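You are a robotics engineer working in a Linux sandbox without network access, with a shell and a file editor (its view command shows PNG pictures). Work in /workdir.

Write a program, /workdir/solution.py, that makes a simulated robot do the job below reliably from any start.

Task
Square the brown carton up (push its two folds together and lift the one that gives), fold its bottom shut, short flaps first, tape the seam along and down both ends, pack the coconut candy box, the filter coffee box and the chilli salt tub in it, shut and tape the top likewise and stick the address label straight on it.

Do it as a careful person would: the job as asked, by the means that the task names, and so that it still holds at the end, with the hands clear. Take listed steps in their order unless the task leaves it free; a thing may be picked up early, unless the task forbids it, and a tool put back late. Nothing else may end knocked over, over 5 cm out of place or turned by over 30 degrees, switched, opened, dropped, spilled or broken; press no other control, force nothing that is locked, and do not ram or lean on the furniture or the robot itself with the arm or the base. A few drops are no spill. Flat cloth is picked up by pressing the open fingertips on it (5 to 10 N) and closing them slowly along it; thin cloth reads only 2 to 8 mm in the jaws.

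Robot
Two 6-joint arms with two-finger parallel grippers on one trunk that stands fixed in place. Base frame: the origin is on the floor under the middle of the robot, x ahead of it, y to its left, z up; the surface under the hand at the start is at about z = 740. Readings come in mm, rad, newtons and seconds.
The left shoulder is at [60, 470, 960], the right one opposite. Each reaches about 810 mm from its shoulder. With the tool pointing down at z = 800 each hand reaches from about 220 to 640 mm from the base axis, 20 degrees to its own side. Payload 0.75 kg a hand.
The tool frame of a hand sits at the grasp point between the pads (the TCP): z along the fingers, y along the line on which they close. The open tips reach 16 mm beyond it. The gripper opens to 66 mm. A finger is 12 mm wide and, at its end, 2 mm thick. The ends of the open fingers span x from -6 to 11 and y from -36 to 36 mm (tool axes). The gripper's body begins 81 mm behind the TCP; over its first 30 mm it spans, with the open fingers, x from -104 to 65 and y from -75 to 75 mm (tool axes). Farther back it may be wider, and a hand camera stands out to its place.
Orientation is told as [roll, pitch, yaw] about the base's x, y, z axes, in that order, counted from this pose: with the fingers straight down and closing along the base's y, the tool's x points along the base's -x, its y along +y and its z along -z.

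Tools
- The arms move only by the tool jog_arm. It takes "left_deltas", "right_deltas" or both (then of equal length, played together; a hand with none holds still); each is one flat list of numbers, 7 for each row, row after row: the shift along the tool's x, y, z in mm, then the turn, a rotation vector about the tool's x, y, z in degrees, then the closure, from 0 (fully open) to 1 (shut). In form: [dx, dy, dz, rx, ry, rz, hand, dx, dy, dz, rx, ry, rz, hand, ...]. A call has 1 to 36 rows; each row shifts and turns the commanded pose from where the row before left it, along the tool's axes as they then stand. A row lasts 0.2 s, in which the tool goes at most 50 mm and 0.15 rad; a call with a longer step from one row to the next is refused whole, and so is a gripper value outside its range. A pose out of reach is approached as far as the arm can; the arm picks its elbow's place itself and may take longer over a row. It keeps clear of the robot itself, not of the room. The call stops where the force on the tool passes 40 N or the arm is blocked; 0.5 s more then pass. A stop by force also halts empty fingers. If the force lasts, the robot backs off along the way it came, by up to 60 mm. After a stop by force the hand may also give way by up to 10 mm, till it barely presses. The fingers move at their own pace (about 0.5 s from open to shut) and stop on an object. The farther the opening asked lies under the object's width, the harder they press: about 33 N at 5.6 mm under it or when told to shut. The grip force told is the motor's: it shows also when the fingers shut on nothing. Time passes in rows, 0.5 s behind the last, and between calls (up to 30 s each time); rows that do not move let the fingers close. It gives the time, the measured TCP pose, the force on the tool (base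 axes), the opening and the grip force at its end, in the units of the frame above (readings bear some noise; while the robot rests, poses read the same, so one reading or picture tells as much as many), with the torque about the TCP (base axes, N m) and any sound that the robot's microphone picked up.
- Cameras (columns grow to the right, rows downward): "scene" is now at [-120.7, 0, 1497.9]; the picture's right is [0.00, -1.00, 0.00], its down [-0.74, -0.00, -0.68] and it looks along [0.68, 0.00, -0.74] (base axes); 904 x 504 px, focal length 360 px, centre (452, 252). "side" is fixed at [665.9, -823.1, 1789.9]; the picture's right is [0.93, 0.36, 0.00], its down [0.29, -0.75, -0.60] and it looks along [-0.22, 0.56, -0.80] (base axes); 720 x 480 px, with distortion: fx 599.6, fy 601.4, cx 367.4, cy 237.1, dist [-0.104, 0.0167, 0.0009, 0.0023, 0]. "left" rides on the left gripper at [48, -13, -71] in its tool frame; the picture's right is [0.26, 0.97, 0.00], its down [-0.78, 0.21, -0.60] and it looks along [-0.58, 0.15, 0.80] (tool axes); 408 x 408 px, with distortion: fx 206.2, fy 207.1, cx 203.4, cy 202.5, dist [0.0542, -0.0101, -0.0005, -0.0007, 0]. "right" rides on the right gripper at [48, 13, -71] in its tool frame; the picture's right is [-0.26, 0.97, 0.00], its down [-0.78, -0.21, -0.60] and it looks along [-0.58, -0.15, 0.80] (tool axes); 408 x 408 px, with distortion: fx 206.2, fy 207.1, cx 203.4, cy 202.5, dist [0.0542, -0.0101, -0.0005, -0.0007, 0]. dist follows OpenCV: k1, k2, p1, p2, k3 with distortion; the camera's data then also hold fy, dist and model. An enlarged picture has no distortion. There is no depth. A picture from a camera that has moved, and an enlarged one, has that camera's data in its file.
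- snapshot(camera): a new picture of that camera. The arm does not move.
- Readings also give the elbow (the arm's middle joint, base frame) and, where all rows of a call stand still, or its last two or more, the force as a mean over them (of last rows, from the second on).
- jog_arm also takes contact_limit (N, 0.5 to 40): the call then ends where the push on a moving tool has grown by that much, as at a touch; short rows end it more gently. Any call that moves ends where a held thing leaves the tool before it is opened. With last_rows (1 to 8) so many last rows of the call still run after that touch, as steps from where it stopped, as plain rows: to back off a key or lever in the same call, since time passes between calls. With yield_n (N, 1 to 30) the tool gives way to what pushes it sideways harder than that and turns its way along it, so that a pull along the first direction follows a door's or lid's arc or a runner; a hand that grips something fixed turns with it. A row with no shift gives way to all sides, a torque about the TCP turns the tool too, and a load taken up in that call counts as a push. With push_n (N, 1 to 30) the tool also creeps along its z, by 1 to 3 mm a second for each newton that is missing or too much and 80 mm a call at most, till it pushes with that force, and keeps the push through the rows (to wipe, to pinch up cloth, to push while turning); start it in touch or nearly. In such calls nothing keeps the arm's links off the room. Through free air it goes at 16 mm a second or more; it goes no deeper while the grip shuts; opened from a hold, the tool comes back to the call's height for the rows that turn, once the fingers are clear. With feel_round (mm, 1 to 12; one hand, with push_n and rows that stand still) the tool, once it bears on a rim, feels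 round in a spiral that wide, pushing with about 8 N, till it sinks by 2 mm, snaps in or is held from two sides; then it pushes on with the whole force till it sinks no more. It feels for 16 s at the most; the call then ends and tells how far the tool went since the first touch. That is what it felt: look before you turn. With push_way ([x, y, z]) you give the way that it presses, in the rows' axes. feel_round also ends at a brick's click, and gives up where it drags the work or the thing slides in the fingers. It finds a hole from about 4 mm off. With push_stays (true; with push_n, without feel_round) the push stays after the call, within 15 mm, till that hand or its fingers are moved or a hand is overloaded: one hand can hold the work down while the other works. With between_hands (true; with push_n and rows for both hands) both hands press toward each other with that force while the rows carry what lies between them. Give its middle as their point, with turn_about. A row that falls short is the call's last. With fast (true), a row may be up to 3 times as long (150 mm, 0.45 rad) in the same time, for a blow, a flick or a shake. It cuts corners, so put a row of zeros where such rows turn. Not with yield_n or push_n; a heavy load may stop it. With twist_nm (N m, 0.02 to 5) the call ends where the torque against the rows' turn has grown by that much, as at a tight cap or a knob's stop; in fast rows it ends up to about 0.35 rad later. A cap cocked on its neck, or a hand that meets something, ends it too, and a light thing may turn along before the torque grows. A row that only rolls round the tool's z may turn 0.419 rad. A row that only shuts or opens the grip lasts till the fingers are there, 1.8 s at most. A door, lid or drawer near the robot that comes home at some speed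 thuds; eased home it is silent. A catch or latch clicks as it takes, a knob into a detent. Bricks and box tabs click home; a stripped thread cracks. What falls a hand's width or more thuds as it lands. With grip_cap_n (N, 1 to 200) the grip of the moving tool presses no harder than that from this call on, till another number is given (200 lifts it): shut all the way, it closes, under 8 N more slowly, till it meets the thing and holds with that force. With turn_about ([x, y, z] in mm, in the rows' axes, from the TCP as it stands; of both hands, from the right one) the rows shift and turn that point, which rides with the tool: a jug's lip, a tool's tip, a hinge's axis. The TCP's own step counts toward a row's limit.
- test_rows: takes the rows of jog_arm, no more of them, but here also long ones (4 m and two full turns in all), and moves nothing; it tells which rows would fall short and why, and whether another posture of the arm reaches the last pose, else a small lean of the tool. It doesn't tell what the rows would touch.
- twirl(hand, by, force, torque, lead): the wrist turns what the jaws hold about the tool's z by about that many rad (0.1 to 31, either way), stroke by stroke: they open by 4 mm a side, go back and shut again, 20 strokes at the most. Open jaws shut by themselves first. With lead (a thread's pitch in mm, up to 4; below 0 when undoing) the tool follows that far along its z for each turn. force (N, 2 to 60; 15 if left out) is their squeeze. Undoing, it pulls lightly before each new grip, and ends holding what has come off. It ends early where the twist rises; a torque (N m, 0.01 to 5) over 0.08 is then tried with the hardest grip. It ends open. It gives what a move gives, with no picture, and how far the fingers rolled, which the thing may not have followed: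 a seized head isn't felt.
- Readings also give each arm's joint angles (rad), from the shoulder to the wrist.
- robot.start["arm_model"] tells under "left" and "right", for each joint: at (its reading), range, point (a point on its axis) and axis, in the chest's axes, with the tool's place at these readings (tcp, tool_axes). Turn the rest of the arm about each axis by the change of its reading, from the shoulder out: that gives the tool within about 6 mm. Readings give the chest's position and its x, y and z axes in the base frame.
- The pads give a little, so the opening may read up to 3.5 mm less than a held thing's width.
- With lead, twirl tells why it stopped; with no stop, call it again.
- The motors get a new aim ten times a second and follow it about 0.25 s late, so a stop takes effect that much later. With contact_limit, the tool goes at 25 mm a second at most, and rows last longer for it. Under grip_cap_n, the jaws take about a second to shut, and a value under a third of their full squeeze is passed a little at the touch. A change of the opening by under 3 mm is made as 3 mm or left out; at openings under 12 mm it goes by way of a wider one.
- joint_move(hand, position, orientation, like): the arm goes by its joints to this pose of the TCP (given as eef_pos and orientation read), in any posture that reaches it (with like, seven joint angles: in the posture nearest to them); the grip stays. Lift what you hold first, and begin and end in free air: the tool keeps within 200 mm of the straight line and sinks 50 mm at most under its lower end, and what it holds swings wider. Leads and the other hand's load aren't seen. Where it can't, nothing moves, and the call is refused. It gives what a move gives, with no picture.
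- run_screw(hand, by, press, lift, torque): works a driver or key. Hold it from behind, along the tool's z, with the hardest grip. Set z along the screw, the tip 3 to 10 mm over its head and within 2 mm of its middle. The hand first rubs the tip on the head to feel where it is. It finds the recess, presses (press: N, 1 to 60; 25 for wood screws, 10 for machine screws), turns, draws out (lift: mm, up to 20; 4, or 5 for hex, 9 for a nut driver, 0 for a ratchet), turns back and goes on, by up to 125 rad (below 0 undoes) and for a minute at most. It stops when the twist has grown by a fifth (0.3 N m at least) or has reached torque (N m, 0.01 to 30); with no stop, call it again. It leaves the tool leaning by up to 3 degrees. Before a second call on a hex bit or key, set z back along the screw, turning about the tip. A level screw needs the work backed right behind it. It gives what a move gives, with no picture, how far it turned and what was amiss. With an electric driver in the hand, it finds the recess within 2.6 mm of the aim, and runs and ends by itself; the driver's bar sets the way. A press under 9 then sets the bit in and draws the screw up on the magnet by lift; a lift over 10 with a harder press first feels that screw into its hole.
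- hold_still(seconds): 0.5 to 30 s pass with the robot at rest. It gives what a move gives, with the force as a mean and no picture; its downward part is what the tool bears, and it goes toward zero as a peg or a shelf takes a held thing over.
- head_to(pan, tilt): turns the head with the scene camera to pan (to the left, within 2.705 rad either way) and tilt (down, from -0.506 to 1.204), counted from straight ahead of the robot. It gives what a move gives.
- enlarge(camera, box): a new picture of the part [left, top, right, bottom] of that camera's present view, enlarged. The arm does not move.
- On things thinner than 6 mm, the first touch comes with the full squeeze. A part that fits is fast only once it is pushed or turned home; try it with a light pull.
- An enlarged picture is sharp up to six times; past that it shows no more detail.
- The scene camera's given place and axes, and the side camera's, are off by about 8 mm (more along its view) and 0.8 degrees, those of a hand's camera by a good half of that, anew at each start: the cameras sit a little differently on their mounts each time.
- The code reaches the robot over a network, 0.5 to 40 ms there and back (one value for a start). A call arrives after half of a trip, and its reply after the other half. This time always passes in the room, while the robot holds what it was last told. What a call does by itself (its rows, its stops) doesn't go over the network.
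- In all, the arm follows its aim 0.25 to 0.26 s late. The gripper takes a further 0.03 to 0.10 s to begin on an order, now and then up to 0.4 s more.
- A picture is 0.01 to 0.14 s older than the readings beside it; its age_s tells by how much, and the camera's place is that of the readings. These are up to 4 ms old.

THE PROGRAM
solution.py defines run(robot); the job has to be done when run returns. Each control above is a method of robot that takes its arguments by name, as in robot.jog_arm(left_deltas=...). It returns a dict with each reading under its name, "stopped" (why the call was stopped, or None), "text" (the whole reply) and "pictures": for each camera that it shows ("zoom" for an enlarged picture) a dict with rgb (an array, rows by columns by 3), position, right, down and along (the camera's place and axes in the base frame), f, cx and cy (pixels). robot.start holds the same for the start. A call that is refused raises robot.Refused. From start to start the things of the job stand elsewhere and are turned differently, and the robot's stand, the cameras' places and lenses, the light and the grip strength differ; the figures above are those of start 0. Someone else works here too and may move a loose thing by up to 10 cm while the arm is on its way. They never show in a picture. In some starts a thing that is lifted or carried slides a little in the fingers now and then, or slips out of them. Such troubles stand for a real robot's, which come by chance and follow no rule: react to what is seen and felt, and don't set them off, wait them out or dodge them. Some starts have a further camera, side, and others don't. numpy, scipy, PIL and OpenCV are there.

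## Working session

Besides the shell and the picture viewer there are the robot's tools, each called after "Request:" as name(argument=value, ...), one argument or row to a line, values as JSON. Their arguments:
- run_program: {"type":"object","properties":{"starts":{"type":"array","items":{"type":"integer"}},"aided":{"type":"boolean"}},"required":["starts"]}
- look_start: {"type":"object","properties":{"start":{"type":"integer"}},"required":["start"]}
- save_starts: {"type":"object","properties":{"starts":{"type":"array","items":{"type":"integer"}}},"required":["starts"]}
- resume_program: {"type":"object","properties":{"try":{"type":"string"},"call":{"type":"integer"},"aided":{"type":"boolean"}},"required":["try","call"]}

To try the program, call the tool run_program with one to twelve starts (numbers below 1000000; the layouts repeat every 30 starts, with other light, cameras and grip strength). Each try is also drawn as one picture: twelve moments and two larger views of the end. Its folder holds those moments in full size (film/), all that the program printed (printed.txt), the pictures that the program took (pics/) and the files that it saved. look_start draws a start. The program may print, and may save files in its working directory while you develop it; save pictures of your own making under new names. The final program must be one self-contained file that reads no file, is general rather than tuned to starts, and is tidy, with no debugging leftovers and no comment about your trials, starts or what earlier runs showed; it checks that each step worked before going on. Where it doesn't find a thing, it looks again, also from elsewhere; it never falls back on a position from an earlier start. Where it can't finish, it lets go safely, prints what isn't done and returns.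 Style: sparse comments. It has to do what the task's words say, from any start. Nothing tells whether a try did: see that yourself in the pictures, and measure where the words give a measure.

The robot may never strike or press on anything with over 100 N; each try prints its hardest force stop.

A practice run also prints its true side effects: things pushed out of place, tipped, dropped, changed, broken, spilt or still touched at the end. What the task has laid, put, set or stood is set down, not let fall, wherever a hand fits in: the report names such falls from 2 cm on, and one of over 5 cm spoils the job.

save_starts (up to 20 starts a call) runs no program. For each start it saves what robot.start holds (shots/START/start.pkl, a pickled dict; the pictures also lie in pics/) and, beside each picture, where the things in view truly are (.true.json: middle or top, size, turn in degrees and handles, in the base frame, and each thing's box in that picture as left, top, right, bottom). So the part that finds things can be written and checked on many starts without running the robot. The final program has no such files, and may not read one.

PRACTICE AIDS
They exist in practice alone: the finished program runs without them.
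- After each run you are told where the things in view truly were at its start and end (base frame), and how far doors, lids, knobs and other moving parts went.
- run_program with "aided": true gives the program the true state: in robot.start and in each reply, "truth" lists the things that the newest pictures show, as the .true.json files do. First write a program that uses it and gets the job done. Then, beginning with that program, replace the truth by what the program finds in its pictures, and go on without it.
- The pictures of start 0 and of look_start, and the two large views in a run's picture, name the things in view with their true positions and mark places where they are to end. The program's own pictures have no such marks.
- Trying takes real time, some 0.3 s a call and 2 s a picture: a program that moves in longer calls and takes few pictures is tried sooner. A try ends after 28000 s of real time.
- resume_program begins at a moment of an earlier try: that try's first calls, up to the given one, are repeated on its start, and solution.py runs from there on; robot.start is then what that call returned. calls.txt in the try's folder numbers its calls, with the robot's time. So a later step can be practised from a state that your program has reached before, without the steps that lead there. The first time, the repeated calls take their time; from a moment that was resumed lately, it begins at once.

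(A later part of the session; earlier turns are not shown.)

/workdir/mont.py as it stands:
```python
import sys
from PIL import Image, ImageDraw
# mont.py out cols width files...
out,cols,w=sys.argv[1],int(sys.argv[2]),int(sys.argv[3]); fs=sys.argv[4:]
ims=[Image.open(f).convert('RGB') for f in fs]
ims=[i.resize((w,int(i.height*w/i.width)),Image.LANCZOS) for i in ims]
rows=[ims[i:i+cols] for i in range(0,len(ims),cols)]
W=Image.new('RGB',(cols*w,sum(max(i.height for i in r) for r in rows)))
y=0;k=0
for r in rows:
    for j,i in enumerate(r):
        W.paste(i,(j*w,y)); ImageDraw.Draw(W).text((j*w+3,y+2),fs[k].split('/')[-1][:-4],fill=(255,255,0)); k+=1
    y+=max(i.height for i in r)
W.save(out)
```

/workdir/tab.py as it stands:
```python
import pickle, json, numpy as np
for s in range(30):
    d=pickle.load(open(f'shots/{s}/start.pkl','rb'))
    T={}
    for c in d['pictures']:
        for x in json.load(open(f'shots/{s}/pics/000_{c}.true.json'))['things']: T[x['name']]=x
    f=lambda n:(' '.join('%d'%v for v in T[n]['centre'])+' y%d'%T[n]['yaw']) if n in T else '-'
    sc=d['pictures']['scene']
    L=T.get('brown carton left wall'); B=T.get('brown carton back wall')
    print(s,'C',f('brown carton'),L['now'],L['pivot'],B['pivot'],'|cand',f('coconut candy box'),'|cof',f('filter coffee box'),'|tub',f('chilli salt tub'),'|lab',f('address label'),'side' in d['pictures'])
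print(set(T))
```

```bash
cd /workdir; cat dev/kin.py; cat dev/bot.py; cat dev/e2.py
```

```text
import math
import numpy as np
import cv2
from scipy.spatial.transform import Rotation as Rot
np.set_printoptions(precision=2, suppress=True, linewidth=200)
R0 = np.diag([-1., 1., -1.])
X, Y, Z = np.eye(3)
D = math.pi / 180
def V(*a): return np.array(a, float)
def unit(v):
    v = np.asarray(v, float); return v / np.linalg.norm(v)
def rv(v): return cv2.Rodrigues(np.asarray(v, float).reshape(3, 1))[0]
def rlog(R): return Rot.from_matrix(R).as_rotvec()
def Rx(a): return rv(X * a)
def Ry(a): return rv(Y * a)
def Rz(a): return rv(Z * a)
def from_rpy(o): return Rot.from_euler('xyz', o).as_matrix() @ R0
def to_rpy(R): return Rot.from_matrix(R @ R0).as_euler('xyz')
def frame(z, y=None, x=None):
    z = unit(z)
    if y is not None:
        x = unit(np.cross(y, z))
    else:
        x = unit(x - z * np.dot(x, z))
    return np.column_stack([x, np.cross(z, x), z])
SH = {'left': V(60, 470, 960), 'right': V(60, -470, 960)}
SG = {'left': V(-1, 1, 1, -1, 1, -1), 'right': np.ones(6)}
LO = V(-3.054, -1.815, 0.035, -3.054, -1.832, -3.054)
HI = V(3.054, 1.221, 3.106, 3.054, 2.199, 3.054)
UP = V(59.55, 0, 300); LU = np.linalg.norm(UP); AU = math.atan2(UP[0], UP[2])
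def fk(side, g, full=False):
    R = Rz(g[0]) @ Ry(g[1]); e = SH[side] + R @ UP
    R = R @ Ry(g[2]); w = e + R[:, 2] * 300
    R = R @ Rz(g[3]) @ Ry(g[4]) @ Rz(g[5]); p = w + R[:, 2] * 200
    return (p, R, e, w) if full else (p, R)
def ik(side, p, R):
    """both wrist branches; empty if out of reach"""
    w = p - R[:, 2] * 200 - SH[side]
    r, d = math.hypot(w[0], w[1]), np.linalg.norm(w)
    c = (d * d - LU * LU - 9e4) / (600 * LU)
    if abs(c) > 1: return []
    b = math.acos(c)
    g1 = math.atan2(w[1], w[0])
    g2 = math.atan2(r, w[2]) - math.atan2(300 * math.sin(b), LU + 300 * c) - AU
    g3 = b + AU
    M = (Rz(g1) @ Ry(g2 + g3)).T @ R
    g5 = math.acos(max(-1, min(1, M[2, 2])))
    out = []
    for s in (1, -1):
        out.append(V(g1, g2, g3, math.atan2(s * M[1, 2], s * M[0, 2]), s * g5, math.atan2(s * M[2, 1], -s * M[2, 0])))
    return out
def ik_near(side, p, R, g):
    s = ik(side, p, R)
    return min(s, key=lambda q: np.abs(q - g).sum()) if s else None
def jac(side, g, at=None):
    p, R, e, w = fk(side, g, True)
    at = p if at is None else at
    A = Rz(g[0]); B = A @ Ry(g[1] + g[2]); C = B @ Rz(g[3])
    ax = [Z, A[:, 1], A[:, 1], B[:, 2], C[:, 1], R[:, 2]]
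    pt = [SH[side], SH[side], e, w, w, w]
    return np.array([np.r_[np.cross(a, at - o) / 1000, a] for a, o in zip(ax, pt)]).T
import json, time, pickle, glob
from PIL import Image
class Bot:
    def __init__(s, robot):
        s.r = robot; s.n = 0; s.T = {}
        s.p, s.R, s.F, s.g, s.w, s.tq = {}, {}, {}, {}, {}, {}
        s.take(robot.start)
        s.cp = dict(s.p); s.cR = dict(s.R)
        s.grip = {h: (0. if s.w[h] > 60 else 1.) for h in SH}
        s.cams = {c: {k: (v if k != 'rgb' else np.zeros(v.shape[:2] + (0,))) for k, v in p.items()} for c, p in robot.start.get('pictures', {}).items()}
        if s.t > 0: s.restore()
    def key(s): return (round(s.t, 1), tuple(s.p['left']), tuple(s.p['right']))
    def dump(s):
        with open('state.pkl', 'ab') as f: pickle.dump((s.key(), {k: v for k, v in s.__dict__.items() if k not in ('r', 'last')}), f)
    def restore(s):
        for fn in sorted(glob.glob('../*/state.pkl'), reverse=True):
            with open(fn, 'rb') as f:
                while True:
                    try: k, d = pickle.load(f)
                    except EOFError: break
                    if k == s.key():
                        s.__dict__.update(d); print('restored', fn, s.n); return
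        print('NOT RESTORED')
    def take(s, r):
        s.last = r
        if r.get('truth'):
            for t in r['truth']: s.T[t['name'].replace('brown carton ', '')] = t
        if 'left_eef_pos' not in r: return r
        s.t = r['time']
        for h in SH:
            s.p[h] = V(*r[h + '_eef_pos']); s.R[h] = from_rpy(r[h + '_orientation'])
            s.F[h] = V(*r[h + '_wrist_force']); s.w[h] = r[h + '_grip_width']; s.tq[h] = V(*r[h + '_torque'])
            s.g[h] = np.delete(V(*r[h + '_joint angles']), 2) * SG[h]
        return r
    def call(s, name, **k):
        s.n += 1
        return s.take(getattr(s.r, name)(**k))
    def sync(s, h):
        s.cp[h] = s.p[h].copy(); s.cR[h] = s.R[h].copy()
    def show(s, tag='', hands=('left', 'right')):
        print(f'#{s.n} t={s.t:.1f} {tag}', 'STOP ' + str(s.last.get('stopped')) if s.last.get('stopped') else '')
        for h in hands:
            print('   ', h[0], 'p', s.p[h].round(1), 'p-c', (s.p[h] - s.cp[h]).round(1), 'dR', (rlog(s.R[h] @ s.cR[h].T) / D).round(1), 'F', s.F[h].round(1), 'w', s.w[h], 'g', s.g[h])
    def move(s, left=None, right=None, v=40, wv=0.14, hold=0, **kw):
        """each: list of (p, R, grip); None keeps"""
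        ways = {h: w for h, w in (('left', left), ('right', right)) if w is not None}
        for h in ways:
            if isinstance(ways[h], tuple): ways[h] = [ways[h]]
        cur = {h: (s.cp[h], s.cR[h], s.grip[h]) for h in ways}
        pts = {h: [] for h in ways}
        for i in range(len(next(iter(ways.values())))):
            nx = {}
            for h in ways:
                w = tuple(ways[h][i]) + (None,) * 3
                nx[h] = tuple(cur[h][k] if w[k] is None else w[k] for k in range(3))
            n = max(1, max(math.ceil(max(np.linalg.norm(nx[h][0] - cur[h][0]) / v, np.linalg.norm(rlog(cur[h][1].T @ nx[h][1])) / wv) - 1e-6) for h in ways))
            for h in ways:
                a, b = cur[h], nx[h]; w = rlog(a[1].T @ b[1])
                for k in range(1, n + 1):
                    pts[h].append((a[0] + (b[0] - a[0]) * k / n, a[1] @ rv(w * k / n), b[2]))
            cur = nx
        for h in ways: pts[h] += [pts[h][-1]] * hold
        N = len(next(iter(pts.values())))
        for i in range(0, N, 36):
            arg = {}
            for h in ways:
                rows = []
                for p, R, g in pts[h][i:i + 36]:
                    rows += list(s.cR[h].T @ (p - s.cp[h])) + list(rlog(s.cR[h].T @ R) / D) + [g]
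                    s.cp[h], s.cR[h], s.grip[h] = p, R, g
                arg[h + '_deltas'] = [float(x) for x in rows]
            r = s.call('jog_arm', **arg, **kw)
            if r['stopped']:
                print('STOPPED', s.n, r['stopped'])
                for h in ways: s.sync(h)
                s.dump()
                return r
            s.dump()
        return r
    def jmove(s, h, p, R, like=None):
        k = {}
        if like is not None: k['like'] = [float(x) for x in np.insert(like * SG[h], 2, 0)]
        r = s.call('joint_move', hand=h, position=[float(x) for x in p], orientation=[float(x) for x in to_rpy(R)], **k)
        s.cp[h], s.cR[h] = V(*p), R; s.dump()
        return r
    def snap(s, cam='scene'):
        r = s.call('snapshot', camera=cam); return r['pictures'][cam]
    def zoom(s, cam, P, size, name=None):
        c = s.cams[cam]
        u = proj(c, P); d = np.dot(P - c['position'], c['along']); h = c['f'] * size / d / 2
        H, W = c['rgb'].shape[:2]
        a = h * W / H
        box = [max(0, u[0] - a), max(0, u[1] - h), min(W, u[0] + a), min(H, u[1] + h)]
        r = s.call('enlarge', camera=cam, box=[int(x) for x in box])
        z = r['pictures']['zoom']
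        if name: Image.fromarray(z['rgb']).save(f'{name}.png')
        return z
    def cams_init(s): pass
    def angles(s):
        print('   ang', ' '.join(f"{''.join(w[0] for w in k.split())}={t['now']:.0f}" for k, t in sorted(s.T.items()) if 'now' in t), '| C', s.T['brown carton']['centre'] if 'brown carton' in s.T else None, {k: s.T['brown carton'][k] for k in ('yaw', 'tilt')} if 'brown carton' in s.T else None)
def proj(c, P):
    d = np.asarray(P, float) - c['position']
    x, y, z = d @ c['right'], d @ c['down'], d @ c['along']
    x, y = x / z, y / z
    if 'dist' in c:
        k = c['dist']; r2 = x * x + y * y; f = 1 + k[0] * r2 + k[1] * r2 * r2
        x, y = x * f + 2 * k[2] * x * y + k[3] * (r2 + 2 * x * x), y * f + k[2] * (r2 + 2 * y * y) + 2 * k[3] * x * y
    return np.stack([c['cx'] + c['f'] * x, c['cy'] + c.get('fy', c['f']) * y], -1)
from scipy.optimize import least_squares
def gun_true(b):
    g=b.T['red tape gun']; C=V(*g['centre']); H=V(*g['handles'][0])
    h='right'; best=None
    R1=getattr(b,'gunrel',None)
    R1=Rz(g['yaw']*D) if R1 is None else b.R[h]@R1
    def res(w):
        R=rv(w)@R1; hx=math.hypot(R[0,0],R[1,0])
        return np.r_[(R@V(-93.2,-17,0)-(H-C))/.5,(math.acos(np.clip(R[2,2],-1,1))/D-g['tilt'])/.4,hx*((math.atan2(R[1,0],R[0,0])/D-g['yaw']+180)%360-180)/.4,w/.3]
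    r=least_squares(res,np.ones(3)*.01); R=rv(r.x)@R1
    b.gunrel=b.R[h].T@R
    return C,R
def gun_show(b,tag=''):
    b.snap(); C,R=gun_true(b); Rt=b.R['right']; P=C+R@V(140,-50,0)
    al=frame(X,y=Y)
    print(f'#{b.n} {tag} roller',P.round(1),'intool',(Rt.T@(P-b.p['right'])).round(1),'rel',(rlog(Rt.T@R@al)/D).round(1),'F',b.F['right'].round(1),'tq',b.tq['right'],'w',b.w['right'])
    return P,R
def tip(P,R): return (V(*P)-R[:,2]*16-R[:,0]*3,R,1)
def get_gun(b):
    b.move(right=(V(360,-480,950),R0,0))
    b.snap(); b.snap('right'); G=b.T['red tape gun']; Rg=Rz(G['yaw']*D); C=V(*G['centre'])
    P=C+Rg@V(-85,-17,0); R=Rg@Ry(-15*D)@R0
    b.move(right=(P+Z*100,R,0.2)); b.move(right=(P,R,0.2),v=20)
    b.move(right=(b.cp['right']+P-b.p['right'],R,0.2))
    b.move(right=(None,None,1),hold=4); gun_show(b)
    N=C+Rg@V(150,-17,-29)
    b.move(right=[(N+Rg@Ry(a*D)@V(-235,0,29),Rg@Ry(-inc*D)@R0) for a,inc in ((20,15),(40,10),(55,0),(70,0))],v=15,wv=.08)
    b.move(right=(b.cp['right']+Z*60-X*50,),v=15); P,R=gun_show(b)
    for i in range(2):
        d=b.R['right'].T@R[:,0]; a=math.atan2(-d[0],d[2])
        b.move(right=(None,Rg@R0@Ry(-a if i==0 else -a-a0)),wv=.06,hold=2); a0=a; P,R=gun_show(b)
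    b.move(right=(None,Rg@R0),wv=.06); return gun_show(b)
def tip(P,R): return (V(*P)-R[:,2]*16-R[:,0]*3,R,1)
KJ=V(60,260,220,12,40,10)
def loaded(h,w,F,g):
    p,R=w[:2]; q=ik_near(h,p,R,g)
    q=q+jac(h,q,p+R[:,2]*14).T@np.r_[F,0,0,0]/KJ
    return fk(h,q)+(w[2],)
def run(robot):
    b = Bot(robot); b.cams_init()
    RR=frame(V(0,0.37,-0.93),x=-Y)
    RL=frame(V(0.15,-0.5,-0.85),x=-X)
    b.move(left=tip((400,55,880),RL), right=tip((400,-356,880),RR))
    b.move(left=tip((400,55,738),RL), right=tip((400,-356,738),RR),v=20)
    def go(f,h,v=10):
        L=tip((400,42,741),RL); Rr=tip((400,-342+h*h/760,741+h),RR); d=unit(L[0]-Rr[0])
        b.move(left=loaded('left',L,-d*f,b.g['left']),right=loaded('right',Rr,d*f,b.g['right']),v=v,hold=2)
        b.show(f'{f} {h}'); print('     err',b.p['left']-L[0],b.p['right']-Rr[0],rlog(b.R['left']@RL.T)/D,rlog(b.R['right']@RR.T)/D, b.tq)
        b.snap(); b.angles()
    go(10,0); go(10,40)
    for f in (16,20,24,28,32):
        go(f,40)
        if b.T['left wall']['now']>8: break
    go(5,60)
    for k,a in enumerate((35,60,90,105,120)):
        r=150
        b.move(right=tip((400,-180-r*math.cos(a*D)-0,741+r*math.sin(a*D)),RR),v=15); b.show(str(a),['right'])
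        b.snap(); b.angles()
        if a in (90,): b.zoom('scene',V(400,-130,800),380,f's{2+k}')
    b.move(right=tip((400,-280,900),RR),v=15)
    b.snap(); b.angles()
    b.call('hold_still',seconds=5)
    b.snap(); b.angles()
    b.zoom('scene',V(400,-130,800),380,'s9')
```

View /workdir/start0/pics/000_scene.png

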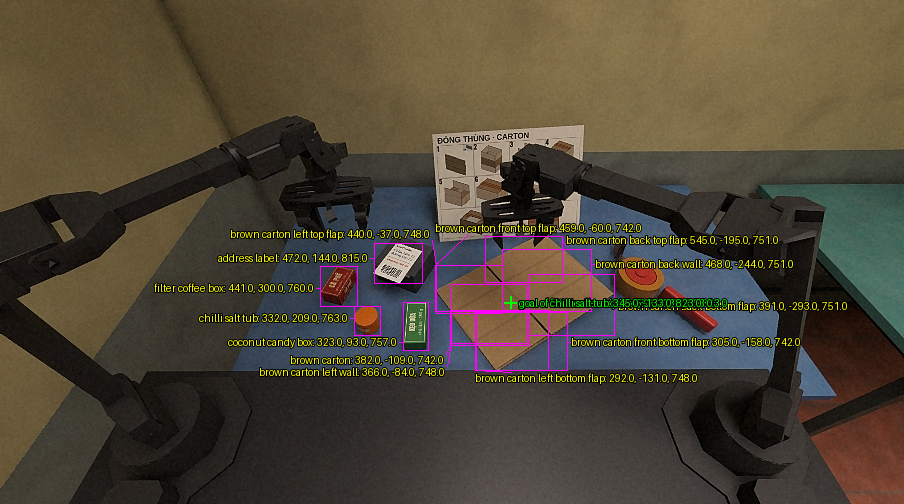

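View /workdir/start0/pics/000_side.png

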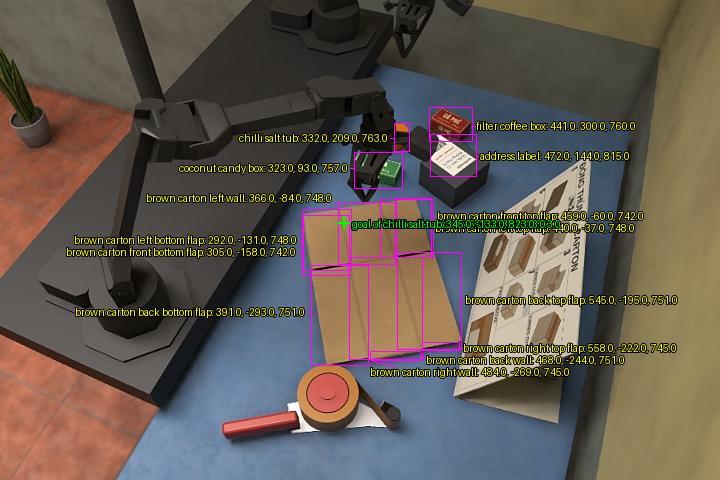

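```bash
cd /workdir; python3 tab.py; ls runs/011_start14 runs/011_start14/* | head -80; ls v; cat runs/011_start14/printed.txt | tail -60
```

```text
0 C 382 -109 742 y-57 2.0 [409.0, -151.0, 749.0] [527.0, -337.0, 749.0] |cand 323 93 757 y1 |cof 441 300 760 y-16 |tub 332 209 763 y-111 |lab 472 144 815 y-115 True
1 C 400 -120 742 y-90 2.0 [400.0, -170.0, 749.0] [400.0, -390.0, 749.0] |cand 414 44 757 y-22 |cof 310 145 760 y0 |tub 352 266 763 y110 |lab 505 160 815 y-90 True
2 C 408 -171 742 y-75 2.0 [421.0, -219.0, 749.0] [477.0, -432.0, 749.0] |cand 336 39 757 y159 |cof 336 148 760 y-160 |tub 367 297 763 y79 |lab 566 101 815 y-111 True
3 C 445 -114 742 y-63 2.0 [468.0, -158.0, 749.0] [567.0, -355.0, 749.0] |cand 481 100 757 y166 |cof 428 319 760 y-73 |tub 354 140 763 y-51 |lab 552 235 815 y-103 True
4 C 392 -100 742 y-73 2.0 [407.0, -148.0, 749.0] [471.0, -358.0, 749.0] |cand 481 194 757 y91 |cof 352 166 760 y-31 |tub 423 313 763 y-132 |lab 592 202 815 y-71 True
5 C 465 -88 742 y-93 2.0 [463.0, -137.0, 749.0] [451.0, -357.0, 749.0] |cand 389 104 757 y87 |cof 293 67 760 y53 |tub 404 270 763 y-19 |lab 520 193 815 y-67 True
6 C 414 -124 742 y-86 2.0 [418.0, -173.0, 749.0] [435.0, -393.0, 749.0] |cand 400 140 757 y-155 |cof 381 258 760 y-21 |tub 461 395 763 y-92 |lab 582 250 815 y-78 True
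7 C 347 -118 742 y-95 2.0 [343.0, -167.0, 749.0] [324.0, -386.0, 749.0] |cand 360 52 757 y-9 |cof 318 148 760 y-3 |tub 326 280 763 y38 |lab 495 152 815 y-95 True
8 C - 2.0 [450.0, -120.0, 749.0] [450.0, -340.0, 749.0] |cand 340 183 757 y-98 |cof 407 370 760 y150 |tub 477 95 763 y-31 |lab 555 210 815 y-90 True
9 C 423 -154 742 y-73 2.0 [438.0, -202.0, 749.0] [502.0, -413.0, 749.0] |cand 386 131 757 y-12 |cof 393 253 760 y-83 |tub 314 228 763 y-176 |lab 526 140 815 y-73 True
10 C 450 -70 742 y-90 2.0 [450.0, -120.0, 749.0] [450.0, -340.0, 749.0] |cand 433 153 757 y78 |cof 309 340 760 y-100 |tub 482 348 763 y55 |lab 555 210 815 y-90 True
11 C 447 -99 742 y-83 2.0 [453.0, -148.0, 749.0] [480.0, -366.0, 749.0] |cand 392 90 757 y-6 |cof 498 270 760 y-174 |tub 526 96 763 y-132 |lab 658 167 815 y-79 True
12 C 400 -120 742 y-90 2.0 [400.0, -170.0, 749.0] [400.0, -390.0, 749.0] |cand 320 60 757 y0 |cof 437 260 760 y0 |tub 282 302 763 y103 |lab 505 160 815 y-90 True
13 C 317 -172 742 y-91 2.0 [316.0, -222.0, 749.0] [312.0, -442.0, 749.0] |cand 488 19 757 y-22 |cof 253 222 760 y152 |tub 305 68 763 y34 |lab 471 181 815 y-80 True
14 C 400 -70 742 y-90 2.0 [400.0, -120.0, 749.0] [400.0, -340.0, 749.0] |cand 340 151 757 y-47 |cof 300 336 760 y100 |tub 428 280 763 y5 |lab 505 210 815 y-90 True
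15 C 453 -127 742 y-95 2.0 [449.0, -177.0, 749.0] [432.0, -396.0, 749.0] |cand 371 88 757 y-156 |cof 424 221 760 y-11 |tub 514 58 763 y10 |lab 622 110 815 y-91 True
16 C 450 -120 742 y-90 2.0 [450.0, -170.0, 749.0] [450.0, -390.0, 749.0] |cand 414 209 757 y0 |cof 431 281 760 y179 |tub 314 302 763 y32 |lab 555 160 815 y-90 True
17 C 408 -176 742 y-78 2.0 [419.0, -225.0, 749.0] [464.0, -440.0, 749.0] |cand 555 61 757 y-11 |cof 400 81 760 y79 |tub 388 233 763 y100 |lab 572 192 815 y-102 True
18 C 450 -20 742 y-90 2.0 [450.0, -70.0, 749.0] [450.0, -290.0, 749.0] |cand 326 271 757 y-58 |cof 436 320 760 y79 |tub 445 226 763 y-90 |lab 555 260 815 y-90 True
19 C 357 -113 742 y-100 2.0 [349.0, -162.0, 749.0] [312.0, -379.0, 749.0] |cand 553 45 757 y-179 |cof 340 293 760 y-140 |tub 398 83 763 y-168 |lab 559 162 815 y-78 True
20 C 354 -7 742 y-80 2.0 [363.0, -56.0, 749.0] [402.0, -273.0, 749.0] |cand 364 169 757 y8 |cof 436 292 760 y129 |tub 524 111 763 y138 |lab 643 207 815 y-98 True
21 C 450 -120 742 y-90 2.0 [450.0, -170.0, 749.0] [450.0, -390.0, 749.0] |cand 370 60 757 y0 |cof 360 145 760 y0 |tub 314 313 763 y159 |lab 555 160 815 y-90 True
22 C 450 -120 742 y-90 2.0 [450.0, -170.0, 749.0] [450.0, -390.0, 749.0] |cand 384 58 757 y0 |cof 560 37 760 y5 |tub 381 291 763 y-164 |lab 555 160 815 y-90 True
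23 C 450 -70 742 y-90 2.0 [450.0, -120.0, 749.0] [450.0, -340.0, 749.0] |cand 398 339 757 y107 |cof 340 221 760 y6 |tub 476 118 763 y-91 |lab 555 210 815 y-90 True
24 C 436 -91 742 y-89 2.0 [437.0, -141.0, 749.0] [441.0, -361.0, 749.0] |cand 429 98 757 y16 |cof 434 245 760 y-141 |tub 316 316 763 y62 |lab 587 222 815 y-111 True
25 C 418 -112 742 y-106 2.0 [405.0, -160.0, 749.0] [345.0, -372.0, 749.0] |cand 314 84 757 y15 |cof 457 305 760 y-170 |tub 313 211 763 y-9 |lab 456 190 815 y-101 True
26 C - 2.0 [450.0, -170.0, 749.0] [450.0, -390.0, 749.0] |cand 573 41 757 y162 |cof 383 49 760 y-111 |tub 466 280 763 y131 |lab 555 160 815 y-90 True
27 C 351 -158 742 y-84 2.0 [356.0, -208.0, 749.0] [380.0, -426.0, 749.0] |cand 317 57 757 y-12 |cof 333 348 760 y-7 |tub 297 253 763 y-5 |lab 457 79 815 y-91 True
28 C 366 -124 742 y-75 2.0 [378.0, -172.0, 749.0] [434.0, -385.0, 749.0] |cand 431 154 757 y10 |cof 427 369 760 y-156 |tub 576 68 763 y114 |lab 542 268 815 y-91 True
29 C 387 -74 742 y-76 2.0 [399.0, -123.0, 749.0] [452.0, -336.0, 749.0] |cand 374 114 757 y177 |cof 495 301 760 y-157 |tub 333 241 763 y-171 |lab 539 176 815 y-87 True
{'brown carton left top flap', 'brown carton back bottom flap', 'brown carton back wall', 'address label', 'filter coffee box', 'brown carton left wall', 'chilli salt tub', 'brown carton', 'coconut candy box', 'brown carton front top flap', 'brown carton front bottom flap', 'brown carton back top flap', 'brown carton inside', 'brown carton left bottom flap', 'label feeder'}
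runs/011_start14/calls.txt
runs/011_start14/film.png
runs/011_start14/printed.txt
runs/011_start14/s4.png
runs/011_start14/s9.png
runs/011_start14/solution.py

runs/011_start14:
calls.txt
film
film.png
pics
printed.txt
s4.png
s9.png
solution.py

runs/011_start14/film:
00_0s.png
01_5s.png
02_9s.png
03_11s.png
04_12s.png
05_13s.png
06_17s.png
07_18s.png
08_20s.png
09_22s.png
10_28s.png
11_28s.png

runs/011_start14/pics:
000_left.json
000_left.png
000_right.json
000_right.png
000_scene.json
000_scene.png
000_side.json
000_side.png
005_scene.json
005_scene.png
007_scene.json
007_scene.png
009_scene.json
009_scene.png
011_scene.json
011_scene.png
013_scene.json
013_scene.png
015_scene.json
015_scene.png
017_scene.json
017_scene.png
018_zoom.json
018_zoom.png
020_scene.json
020_scene.png
022_scene.json
022_scene.png
024_scene.json
024_scene.png
027_scene.json
027_scene.png
028_zoom.json
028_zoom.png
a.png
b.png
gun0.png
gun1.png
gun2.png
m0.png
m1.png
#3 t=7.0 10 0 
    l p [403.7  55.6 760.2] p-c [23.7 31.9 -3.9] dR [1.7 0.6 2.9] F [-10.8  28.6  12.7] w 0.0 g [-0.79  0.7   1.69 -0.81  0.36 -0.15]
    r p [ 403.9 -343.9  758.7] p-c [  9.8 -27.9  -3.4] dR [-0.7 -1.  -2.9] F [  2.7 -17.8  -1.4] w 0.0 g [ 0.13  0.47  2.13  0.79  0.6  -2.06]
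     err [3.14 5.35 5.18] [3.9  1.23 1.72] [-0.53  1.22  1.84] [ 2.37  0.14 -3.34] {'left': array([ 0.19,  0.14, -0.12]), 'right': array([-0.27,  0.05,  0.18])}
   ang bbf=0 btf=0 bw=178 fbf=0 ftf=0 lbf=0 ltf=0 lw=2 rbf=-0 rtf=-0 rw=2 | C [405.0, -69.0, 742.0] {'yaw': -89.0, 'tilt': 0}
#5 t=9.0 10 40 
    l p [407.2  54.7 760. ] p-c [26.3 31.8 -5.8] dR [1.7 0.7 3.1] F [-6.4 23.   8.4] w 0.0 g [-0.78  0.71  1.68 -0.81  0.36 -0.15]
    r p [ 402.3 -340.6  796.1] p-c [  8.3 -28.3  -6.2] dR [-0.6  0.1 -3.6] F [ -1.2 -17.3  -4. ] w 0.0 g [ 0.13  0.37  2.13  0.7   0.7  -1.92]
     err [6.64 4.45 4.98] [ 2.3   2.42 -0.88] [-0.76  1.19  2.22] [ 3.06  1.24 -4.38] {'left': array([ 0.26,  0.05, -0.15]), 'right': array([-0.17, -0.31, -0.22])}
   ang bbf=0 btf=0 bw=165 fbf=0 ftf=0 lbf=0 ltf=0 lw=15 rbf=-0 rtf=-0 rw=15 | C [406.0, -70.0, 742.0] {'yaw': -88.0, 'tilt': 0}
#7 t=10.6 16 40 
    l p [407.4  54.1 760.4] p-c [ 39.2  47.  -12. ] dR [2.7 0.6 4.1] F [-3.  27.4  6.7] w 0.0 g [-0.78  0.71  1.68 -0.83  0.36 -0.14]
    r p [ 408.3 -338.4  802.7] p-c [ 18.6 -44.2  -3.1] dR [-1.3 -1.4 -5.3] F [ -0.7 -25.7   2.6] w 0.0 g [ 0.13  0.36  2.13  0.74  0.69 -1.92]
     err [6.84 3.85 5.38] [8.3  4.62 5.72] [-1.19  1.43  2.69] [ 4.53  0.47 -6.48] {'left': array([ 0.37,  0.19, -0.48]), 'right': array([-0.51, -0.39, -0.19])}
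   ang bbf=0 btf=0 bw=162 fbf=0 ftf=0 lbf=0 ltf=0 lw=18 rbf=-0 rtf=-0 rw=18 | C [408.0, -71.0, 742.0] {'yaw': -87.0, 'tilt': 0}
#9 t=12.3 5 60 
    l p [407.4  52.7 760.1] p-c [16.1 16.4 -0.7] dR [0.4 0.2 2.1] F [ 0.8 10.7  4.5] w 0.0 g [-0.79  0.71  1.68 -0.81  0.35 -0.14]
    r p [ 399.2 -337.7  813.2] p-c [  2.1 -13.1  -6.4] dR [ 0.1  0.4 -2. ] F [ 2.  -8.4 -5.8] w 0.0 g [ 0.15  0.32  2.13  0.63  0.73 -1.86]
     err [6.84 2.45 5.08] [-0.8   2.69 -3.78] [-0.91  0.38  1.67] [ 2.05  0.95 -2.38] {'left': array([-0.14,  0.26, -0.21]), 'right': array([-0.09, -0.21, -0.08])}
   ang bbf=-0 btf=0 bw=159 fbf=0 ftf=0 lbf=-0 ltf=0 lw=21 rbf=0 rtf=-0 rw=21 | C [406.0, -72.0, 743.0] {'yaw': -89.0, 'tilt': 1}
#11 t=13.5 35 
    r p [ 405.1 -325.1  839.1] p-c [  5.1 -19.1  -3.9] dR [ 0.1  0.2 -2.7] F [ -1.7 -12.   -1.5] w 0.0 g [ 0.2   0.26  2.08  0.54  0.78 -1.71]
   ang bbf=-0 btf=0 bw=148 fbf=1 ftf=0 lbf=-0 ltf=0 lw=32 rbf=0 rtf=-0 rw=32 | C [405.0, -73.0, 742.0] {'yaw': -89.0, 'tilt': 0}
#13 t=15.0 60 
    r p [ 408.9 -273.9  890.7] p-c [  8.9 -15.8   3.8] dR [ 0.6 -1.  -2.4] F [ -1.8 -11.    5.5] w 0.0 g [ 0.34  0.19  1.98  0.47  0.87 -1.48]
   ang bbf=-0 btf=0 bw=120 fbf=1 ftf=0 lbf=-0 ltf=0 lw=60 rbf=0 rtf=-0 rw=60 | C [405.0, -74.0, 743.0] {'yaw': -89.0, 'tilt': 1}
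#15 t=16.9 90 
    r p [ 421.9 -216.8  913.8] p-c [ 21.9 -33.7   6.8] dR [-0.3 -1.5 -4.2] F [ -4.7 -19.    8.6] w 0.0 g [ 0.47  0.24  1.81  0.39  0.91 -1.24]
   ang bbf=0 btf=-0 bw=94 fbf=1 ftf=0 lbf=-0 ltf=0 lw=86 rbf=0 rtf=-0 rw=86 | C [411.0, -88.0, 742.0] {'yaw': -86.0, 'tilt': 0}
#18 t=18.3 105 
    r p [ 400.9 -150.2  904.2] p-c [ 0.9 -5.9  2.3] dR [ 0.1 -0.2 -0.5] F [-6.5 -6.5  1.9] w 0.0 g [ 0.63  0.32  1.72  0.39  0.9  -1.15]
   ang bbf=0 btf=0 bw=63 fbf=1 ftf=0 lbf=-0 ltf=0 lw=117 rbf=0 rtf=0 rw=117 | C [417.0, -162.0, 742.0] {'yaw': -83.0, 'tilt': 0}
#20 t=19.5 120 
    r p [ 409.8 -121.3  895.1] p-c [  9.8 -13.2   8.2] dR [ 0.3 -0.6 -1.6] F [ -3.7 -10.7   6.7] w 0.0 g [ 0.67  0.4   1.63  0.37  0.89 -1.08]
   ang bbf=0 btf=0 bw=57 fbf=1 ftf=0 lbf=-0 ltf=0 lw=123 rbf=0 rtf=0 rw=123 | C [429.0, -179.0, 742.0] {'yaw': -81.0, 'tilt': 0}
   ang bbf=0 btf=0 bw=94 fbf=2 ftf=0 lbf=-0 ltf=0 lw=86 rbf=0 rtf=0 rw=86 | C [417.0, -240.0, 744.0] {'yaw': -80.0, 'tilt': 2}
   ang bbf=0 btf=0 bw=94 fbf=3 ftf=0 lbf=-0 ltf=0 lw=86 rbf=0 rtf=0 rw=86 | C [417.0, -240.0, 744.0] {'yaw': -80.0, 'tilt': 3}
```

View /workdir/runs/011_start14/film.png

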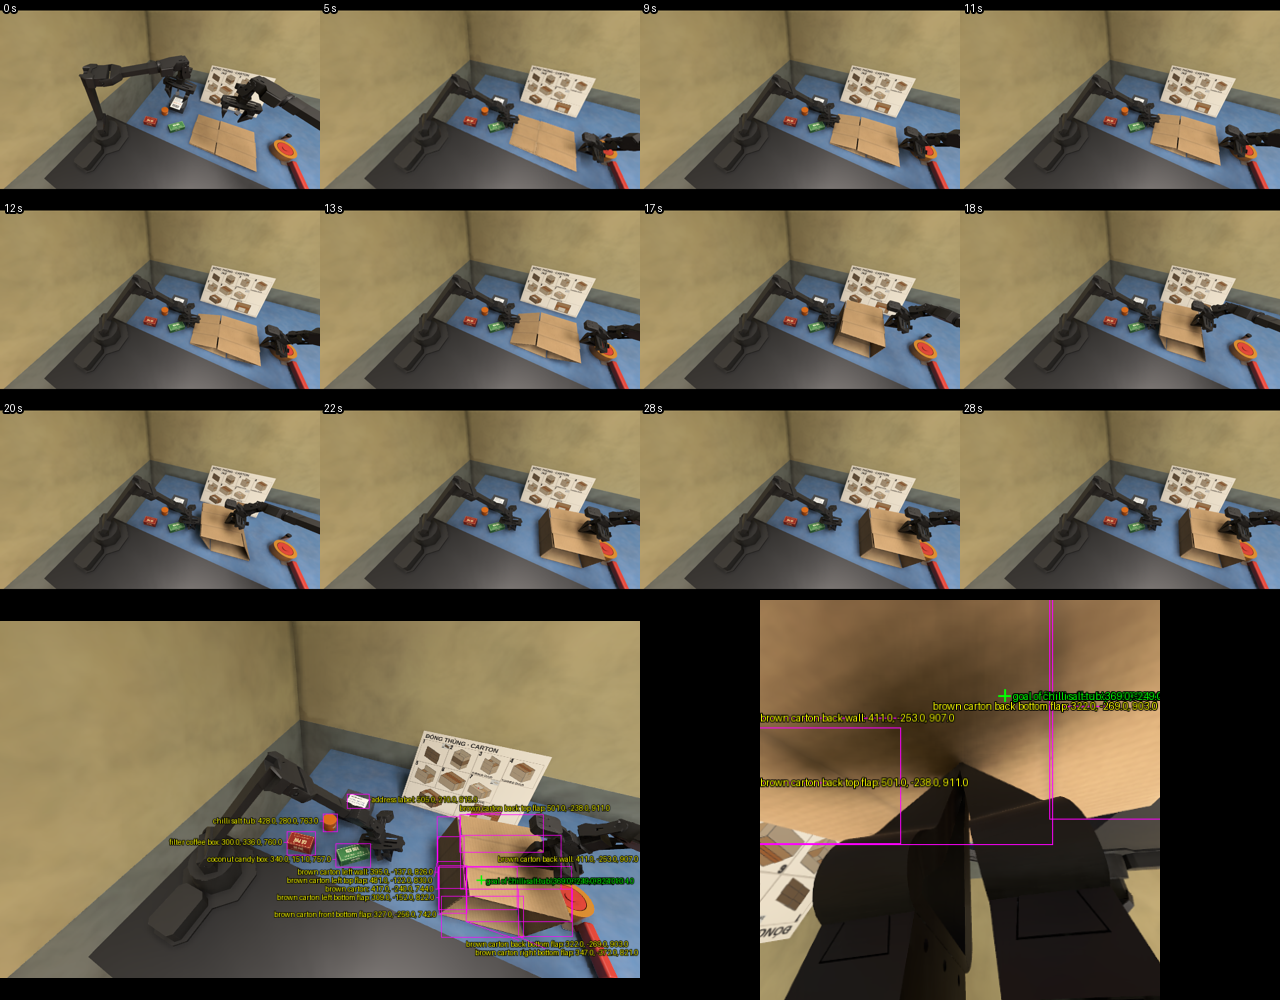

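```bash
cd /workdir; cat dev/e5.py; ls runs/015_start14 runs/003_start0 runs/004_start0 runs/005_start1; cat shots/14/pics/000_scene.true.json | python3 -c "
import json,sys
for t in json.load(sys.stdin) : print(t)
" 2>&1 | cut -c1-400
```

```text
def run(robot):
    b = Bot(robot)
    RL=frame(V(0.15,-0.5,-0.85),x=-X)
    b.move(left=tip((400,0,850),RL))
    P,R=get_gun(b)
    off=b.R['right'].T@(P-b.p['right']); rel=b.R['right'].T@R
    b.move(left=tip((400,0,738),RL),v=15)
    def go(y,z,lean,**k):
        R=Rx(lean*D)@np.column_stack([-Z,Y,X])@rel.T
        b.move(right=(V(400,y,z)-R@off,R),**k); gun_show(b,f'{y} {z} {lean}')
    for i,lean in enumerate((30,0,-25,-42)):
        go(-150,820,lean,v=20,wv=.08)
        go(-150,760,lean,v=10)
        go(-150,740,lean,v=5,hold=3)
        go(-220,740,lean,v=5)
        b.zoom('scene',V(400,-200,780),160,f'a{i}')
        go(-220,820,lean,v=10)
runs/003_start0:
film
film.png
pics
printed.txt
solution.py

runs/004_start0:
calls.txt
film
film.png
pics
printed.txt
solution.py

runs/005_start1:
calls.txt
film
film.png
g1.png
g2.png
g3.png
g4.png
pics
printed.txt
solution.py

runs/015_start14:
a0.png
a1.png
a2.png
a3.png
calls.txt
film
film.png
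pics
printed.txt
solution.py
state.pkl
time_s
things
```

```bash
cd /workdir; python3 -c "
import json
d=json.load(open('shots/14/pics/000_scene.true.json'))
for t in d['things'] : print(t)
" | cut -c1-420; ls runs/004_start0/pics runs/003_start0/pics; python3 mont.py v/a.png 2 800 runs/005_start1/g1.png runs/005_start1/g2.png runs/005_start1/g3.png runs/005_start1/g4.png; python3 mont.py v/b.png 2 800 runs/015_start14/a?.png
```

```text
{'name': 'brown carton', 'centre': [400.0, -70.0, 742.0], 'size': [220.0, 101.0, 4.0], 'yaw': -90.0, 'tilt': 0, 'foot_top_z': [740.0, 743.0]}
{'name': 'coconut candy box', 'centre': [340.0, 151.0, 757.0], 'size': [110.0, 50.0, 34.0], 'yaw': -47.0, 'tilt': 0, 'foot_top_z': [740.0, 774.0], 'box': [474, 312, 523, 347]}
{'name': 'brown carton inside', 'top': [355.0, -70.0, 823.0], 'size': [208.0, 148.0], 'yaw': -90.0}
{'name': 'filter coffee box', 'centre': [300.0, 336.0, 760.0], 'size': [90.0, 52.0, 40.0], 'yaw': 100.0, 'tilt': 0, 'foot_top_z': [740.0, 780.0], 'box': [405, 297, 445, 330]}
{'name': 'chilli salt tub', 'centre': [428.0, 280.0, 763.0], 'size': [54.0, 54.0, 46.0], 'yaw': 5.0, 'tilt': 0, 'foot_top_z': [740.0, 786.0], 'box': [456, 272, 476, 297]}
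{'name': 'address label', 'centre': [505.0, 210.0, 815.0], 'size': [76.0, 114.0, 0.0], 'yaw': -90.0, 'tilt': 0, 'foot_top_z': [814.0, 816.0], 'box': [480, 244, 518, 281]}
{'name': 'brown carton left bottom flap', 'centre': [313.0, -40.0, 748.0], 'handles': [[280.0, -65.0, 749.0]], 'moves': 'turns', 'axis': [0.0, -1.0, 0.03], 'pivot': [353.0, -40.0, 748.0], 'now': 0.0, 'shut_open': [90.0, 0.0], 'box': [534, 345, 611, 403]}
{'name': 'brown carton front bottom flap', 'centre': [309.0, -70.0, 742.0], 'handles': [[276.0, -34.0, 742.0]], 'moves': 'turns', 'axis': [0.0, 1.0, 0.0], 'pivot': [349.0, -70.0, 742.0], 'now': 0.0, 'shut_open': [90.0, 0.0], 'box': [534, 374, 634, 419]}
{'name': 'brown carton left wall', 'centre': [400.0, -40.0, 748.0], 'moves': 'turns', 'axis': [-1.0, 0.0, 0.0], 'pivot': [400.0, -120.0, 749.0], 'now': 2.0, 'shut_open': [90.0, 0.0], 'box': [542, 315, 618, 371]}
{'name': 'brown carton back bottom flap', 'centre': [309.0, -230.0, 751.0], 'handles': [[277.0, -265.0, 751.0]], 'moves': 'turns', 'axis': [0.0, -1.0, 0.0], 'pivot': [349.0, -230.0, 751.0], 'now': 0.0, 'shut_open': [90.0, 0.0], 'box': [608, 373, 725, 456]}
{'name': 'brown carton back wall', 'centre': [400.0, -230.0, 751.0], 'moves': 'turns', 'axis': [-1.0, 0.0, 0.0], 'pivot': [400.0, -340.0, 749.0], 'now': 178.0, 'shut_open': [90.0, 0.0], 'box': [611, 336, 725, 417]}
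{'name': 'brown carton right bottom flap', 'centre': [313.0, -260.0, 745.0], 'handles': [[280.0, -234.0, 744.0]], 'moves': 'turns', 'axis': [0.0, 1.0, -0.03], 'pivot': [353.0, -260.0, 745.0], 'now': -0.0, 'shut_open': [90.0, 0.0]}
{'name': 'brown carton left top flap', 'centre': [487.0, -40.0, 748.0], 'handles': [[520.0, -40.0, 748.0]], 'moves': 'turns', 'axis': [0.0, 1.0, -0.03], 'pivot': [447.0, -40.0, 748.0], 'now': 0.0, 'shut_open': [90.0, 0.0], 'box': [554, 293, 621, 337]}
{'name': 'brown carton front top flap', 'centre': [491.0, -70.0, 742.0], 'handles': [[524.0, -70.0, 742.0]], 'moves': 'turns', 'axis': [0.0, -1.0, 0.0], 'pivot': [451.0, -70.0, 742.0], 'now': 0.0, 'shut_open': [90.0, 0.0], 'box': [617, 314, 623, 336]}
{'name': 'brown carton right wall', 'centre': [400.0, -260.0, 745.0], 'moves': 'turns', 'axis': [-1.0, 0.0, 0.0], 'pivot': [400.0, -180.0, 743.0], 'now': 2.0, 'shut_open': [90.0, 0.0]}
{'name': 'brown carton back top flap', 'centre': [491.0, -230.0, 751.0], 'handles': [[524.0, -230.0, 751.0]], 'moves': 'turns', 'axis': [0.0, 1.0, 0.0], 'pivot': [451.0, -230.0, 751.0], 'now': 0.0, 'shut_open': [90.0, 0.0], 'box': [619, 312, 720, 373]}
runs/003_start0/pics:
000_left.json
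000_left.png
000_right.json
000_right.png
000_scene.json
000_scene.png
000_side.json
000_side.png

runs/004_start0/pics:
000_left.json
000_left.png
000_right.json
000_right.png
000_scene.json
000_scene.png
000_side.json
000_side.png
002_scene.json
002_scene.png
003_zoom.json
003_zoom.png
004_zoom.json
004_zoom.png
005_zoom.json
005_zoom.png
006_zoom.json
006_zoom.png
007_zoom.json
007_zoom.png
008_zoom.json
008_zoom.png
009_zoom.json
009_zoom.png
010_zoom.json
010_zoom.png
011_zoom.json
011_zoom.png
012_zoom.json
012_zoom.png
```

View /workdir/v/a.png

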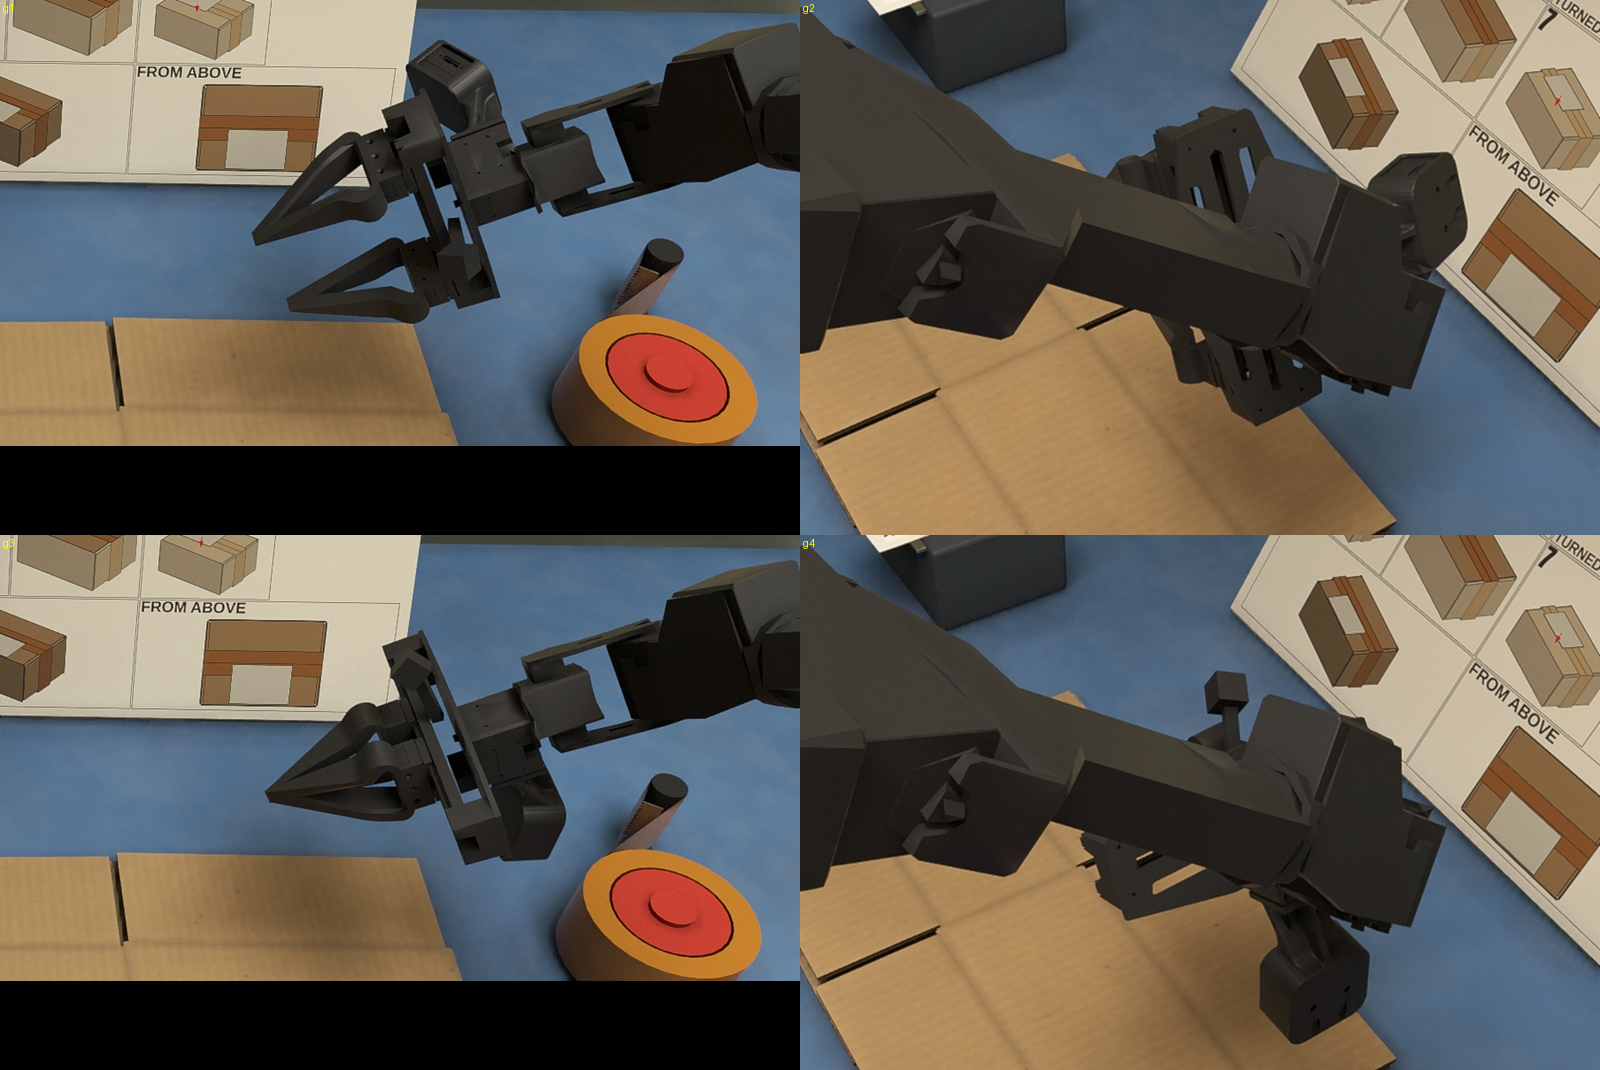

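View /workdir/v/b.png

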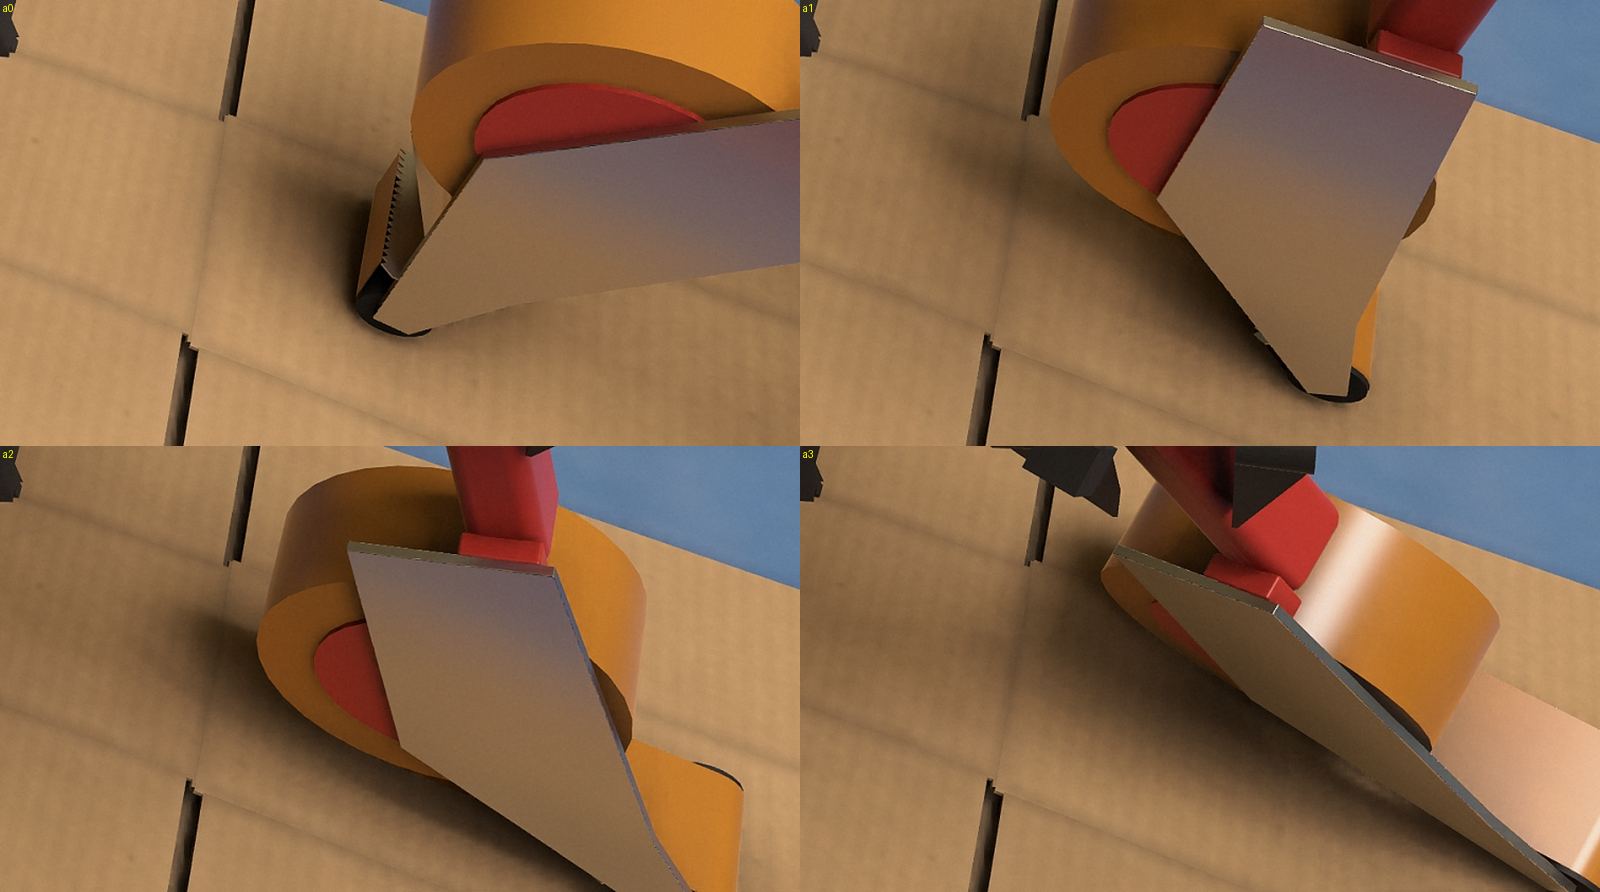

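```bash
cd /workdir; python3 mont.py v/a.png 3 600 runs/004_start0/pics/0*_zoom.png; ls -la v
```

```text
total 9668
drwxr-xr-x 2 agent agent    4096 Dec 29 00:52 .
drwxr-xr-x 8 agent agent    4096 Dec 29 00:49 ..
-rw-r--r-- 1 agent agent 2975615 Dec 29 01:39 a.png
-rw-r--r-- 1 agent agent 1692474 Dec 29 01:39 b.png
-rw-r--r-- 1 agent agent  183959 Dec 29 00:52 gun0.png
-rw-r--r-- 1 agent agent  182693 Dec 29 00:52 gun1.png
-rw-r--r-- 1 agent agent  182301 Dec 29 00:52 gun2.png
-rw-r--r-- 1 agent agent 2315268 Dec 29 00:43 m0.png
-rw-r--r-- 1 agent agent 2345725 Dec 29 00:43 m1.png
```

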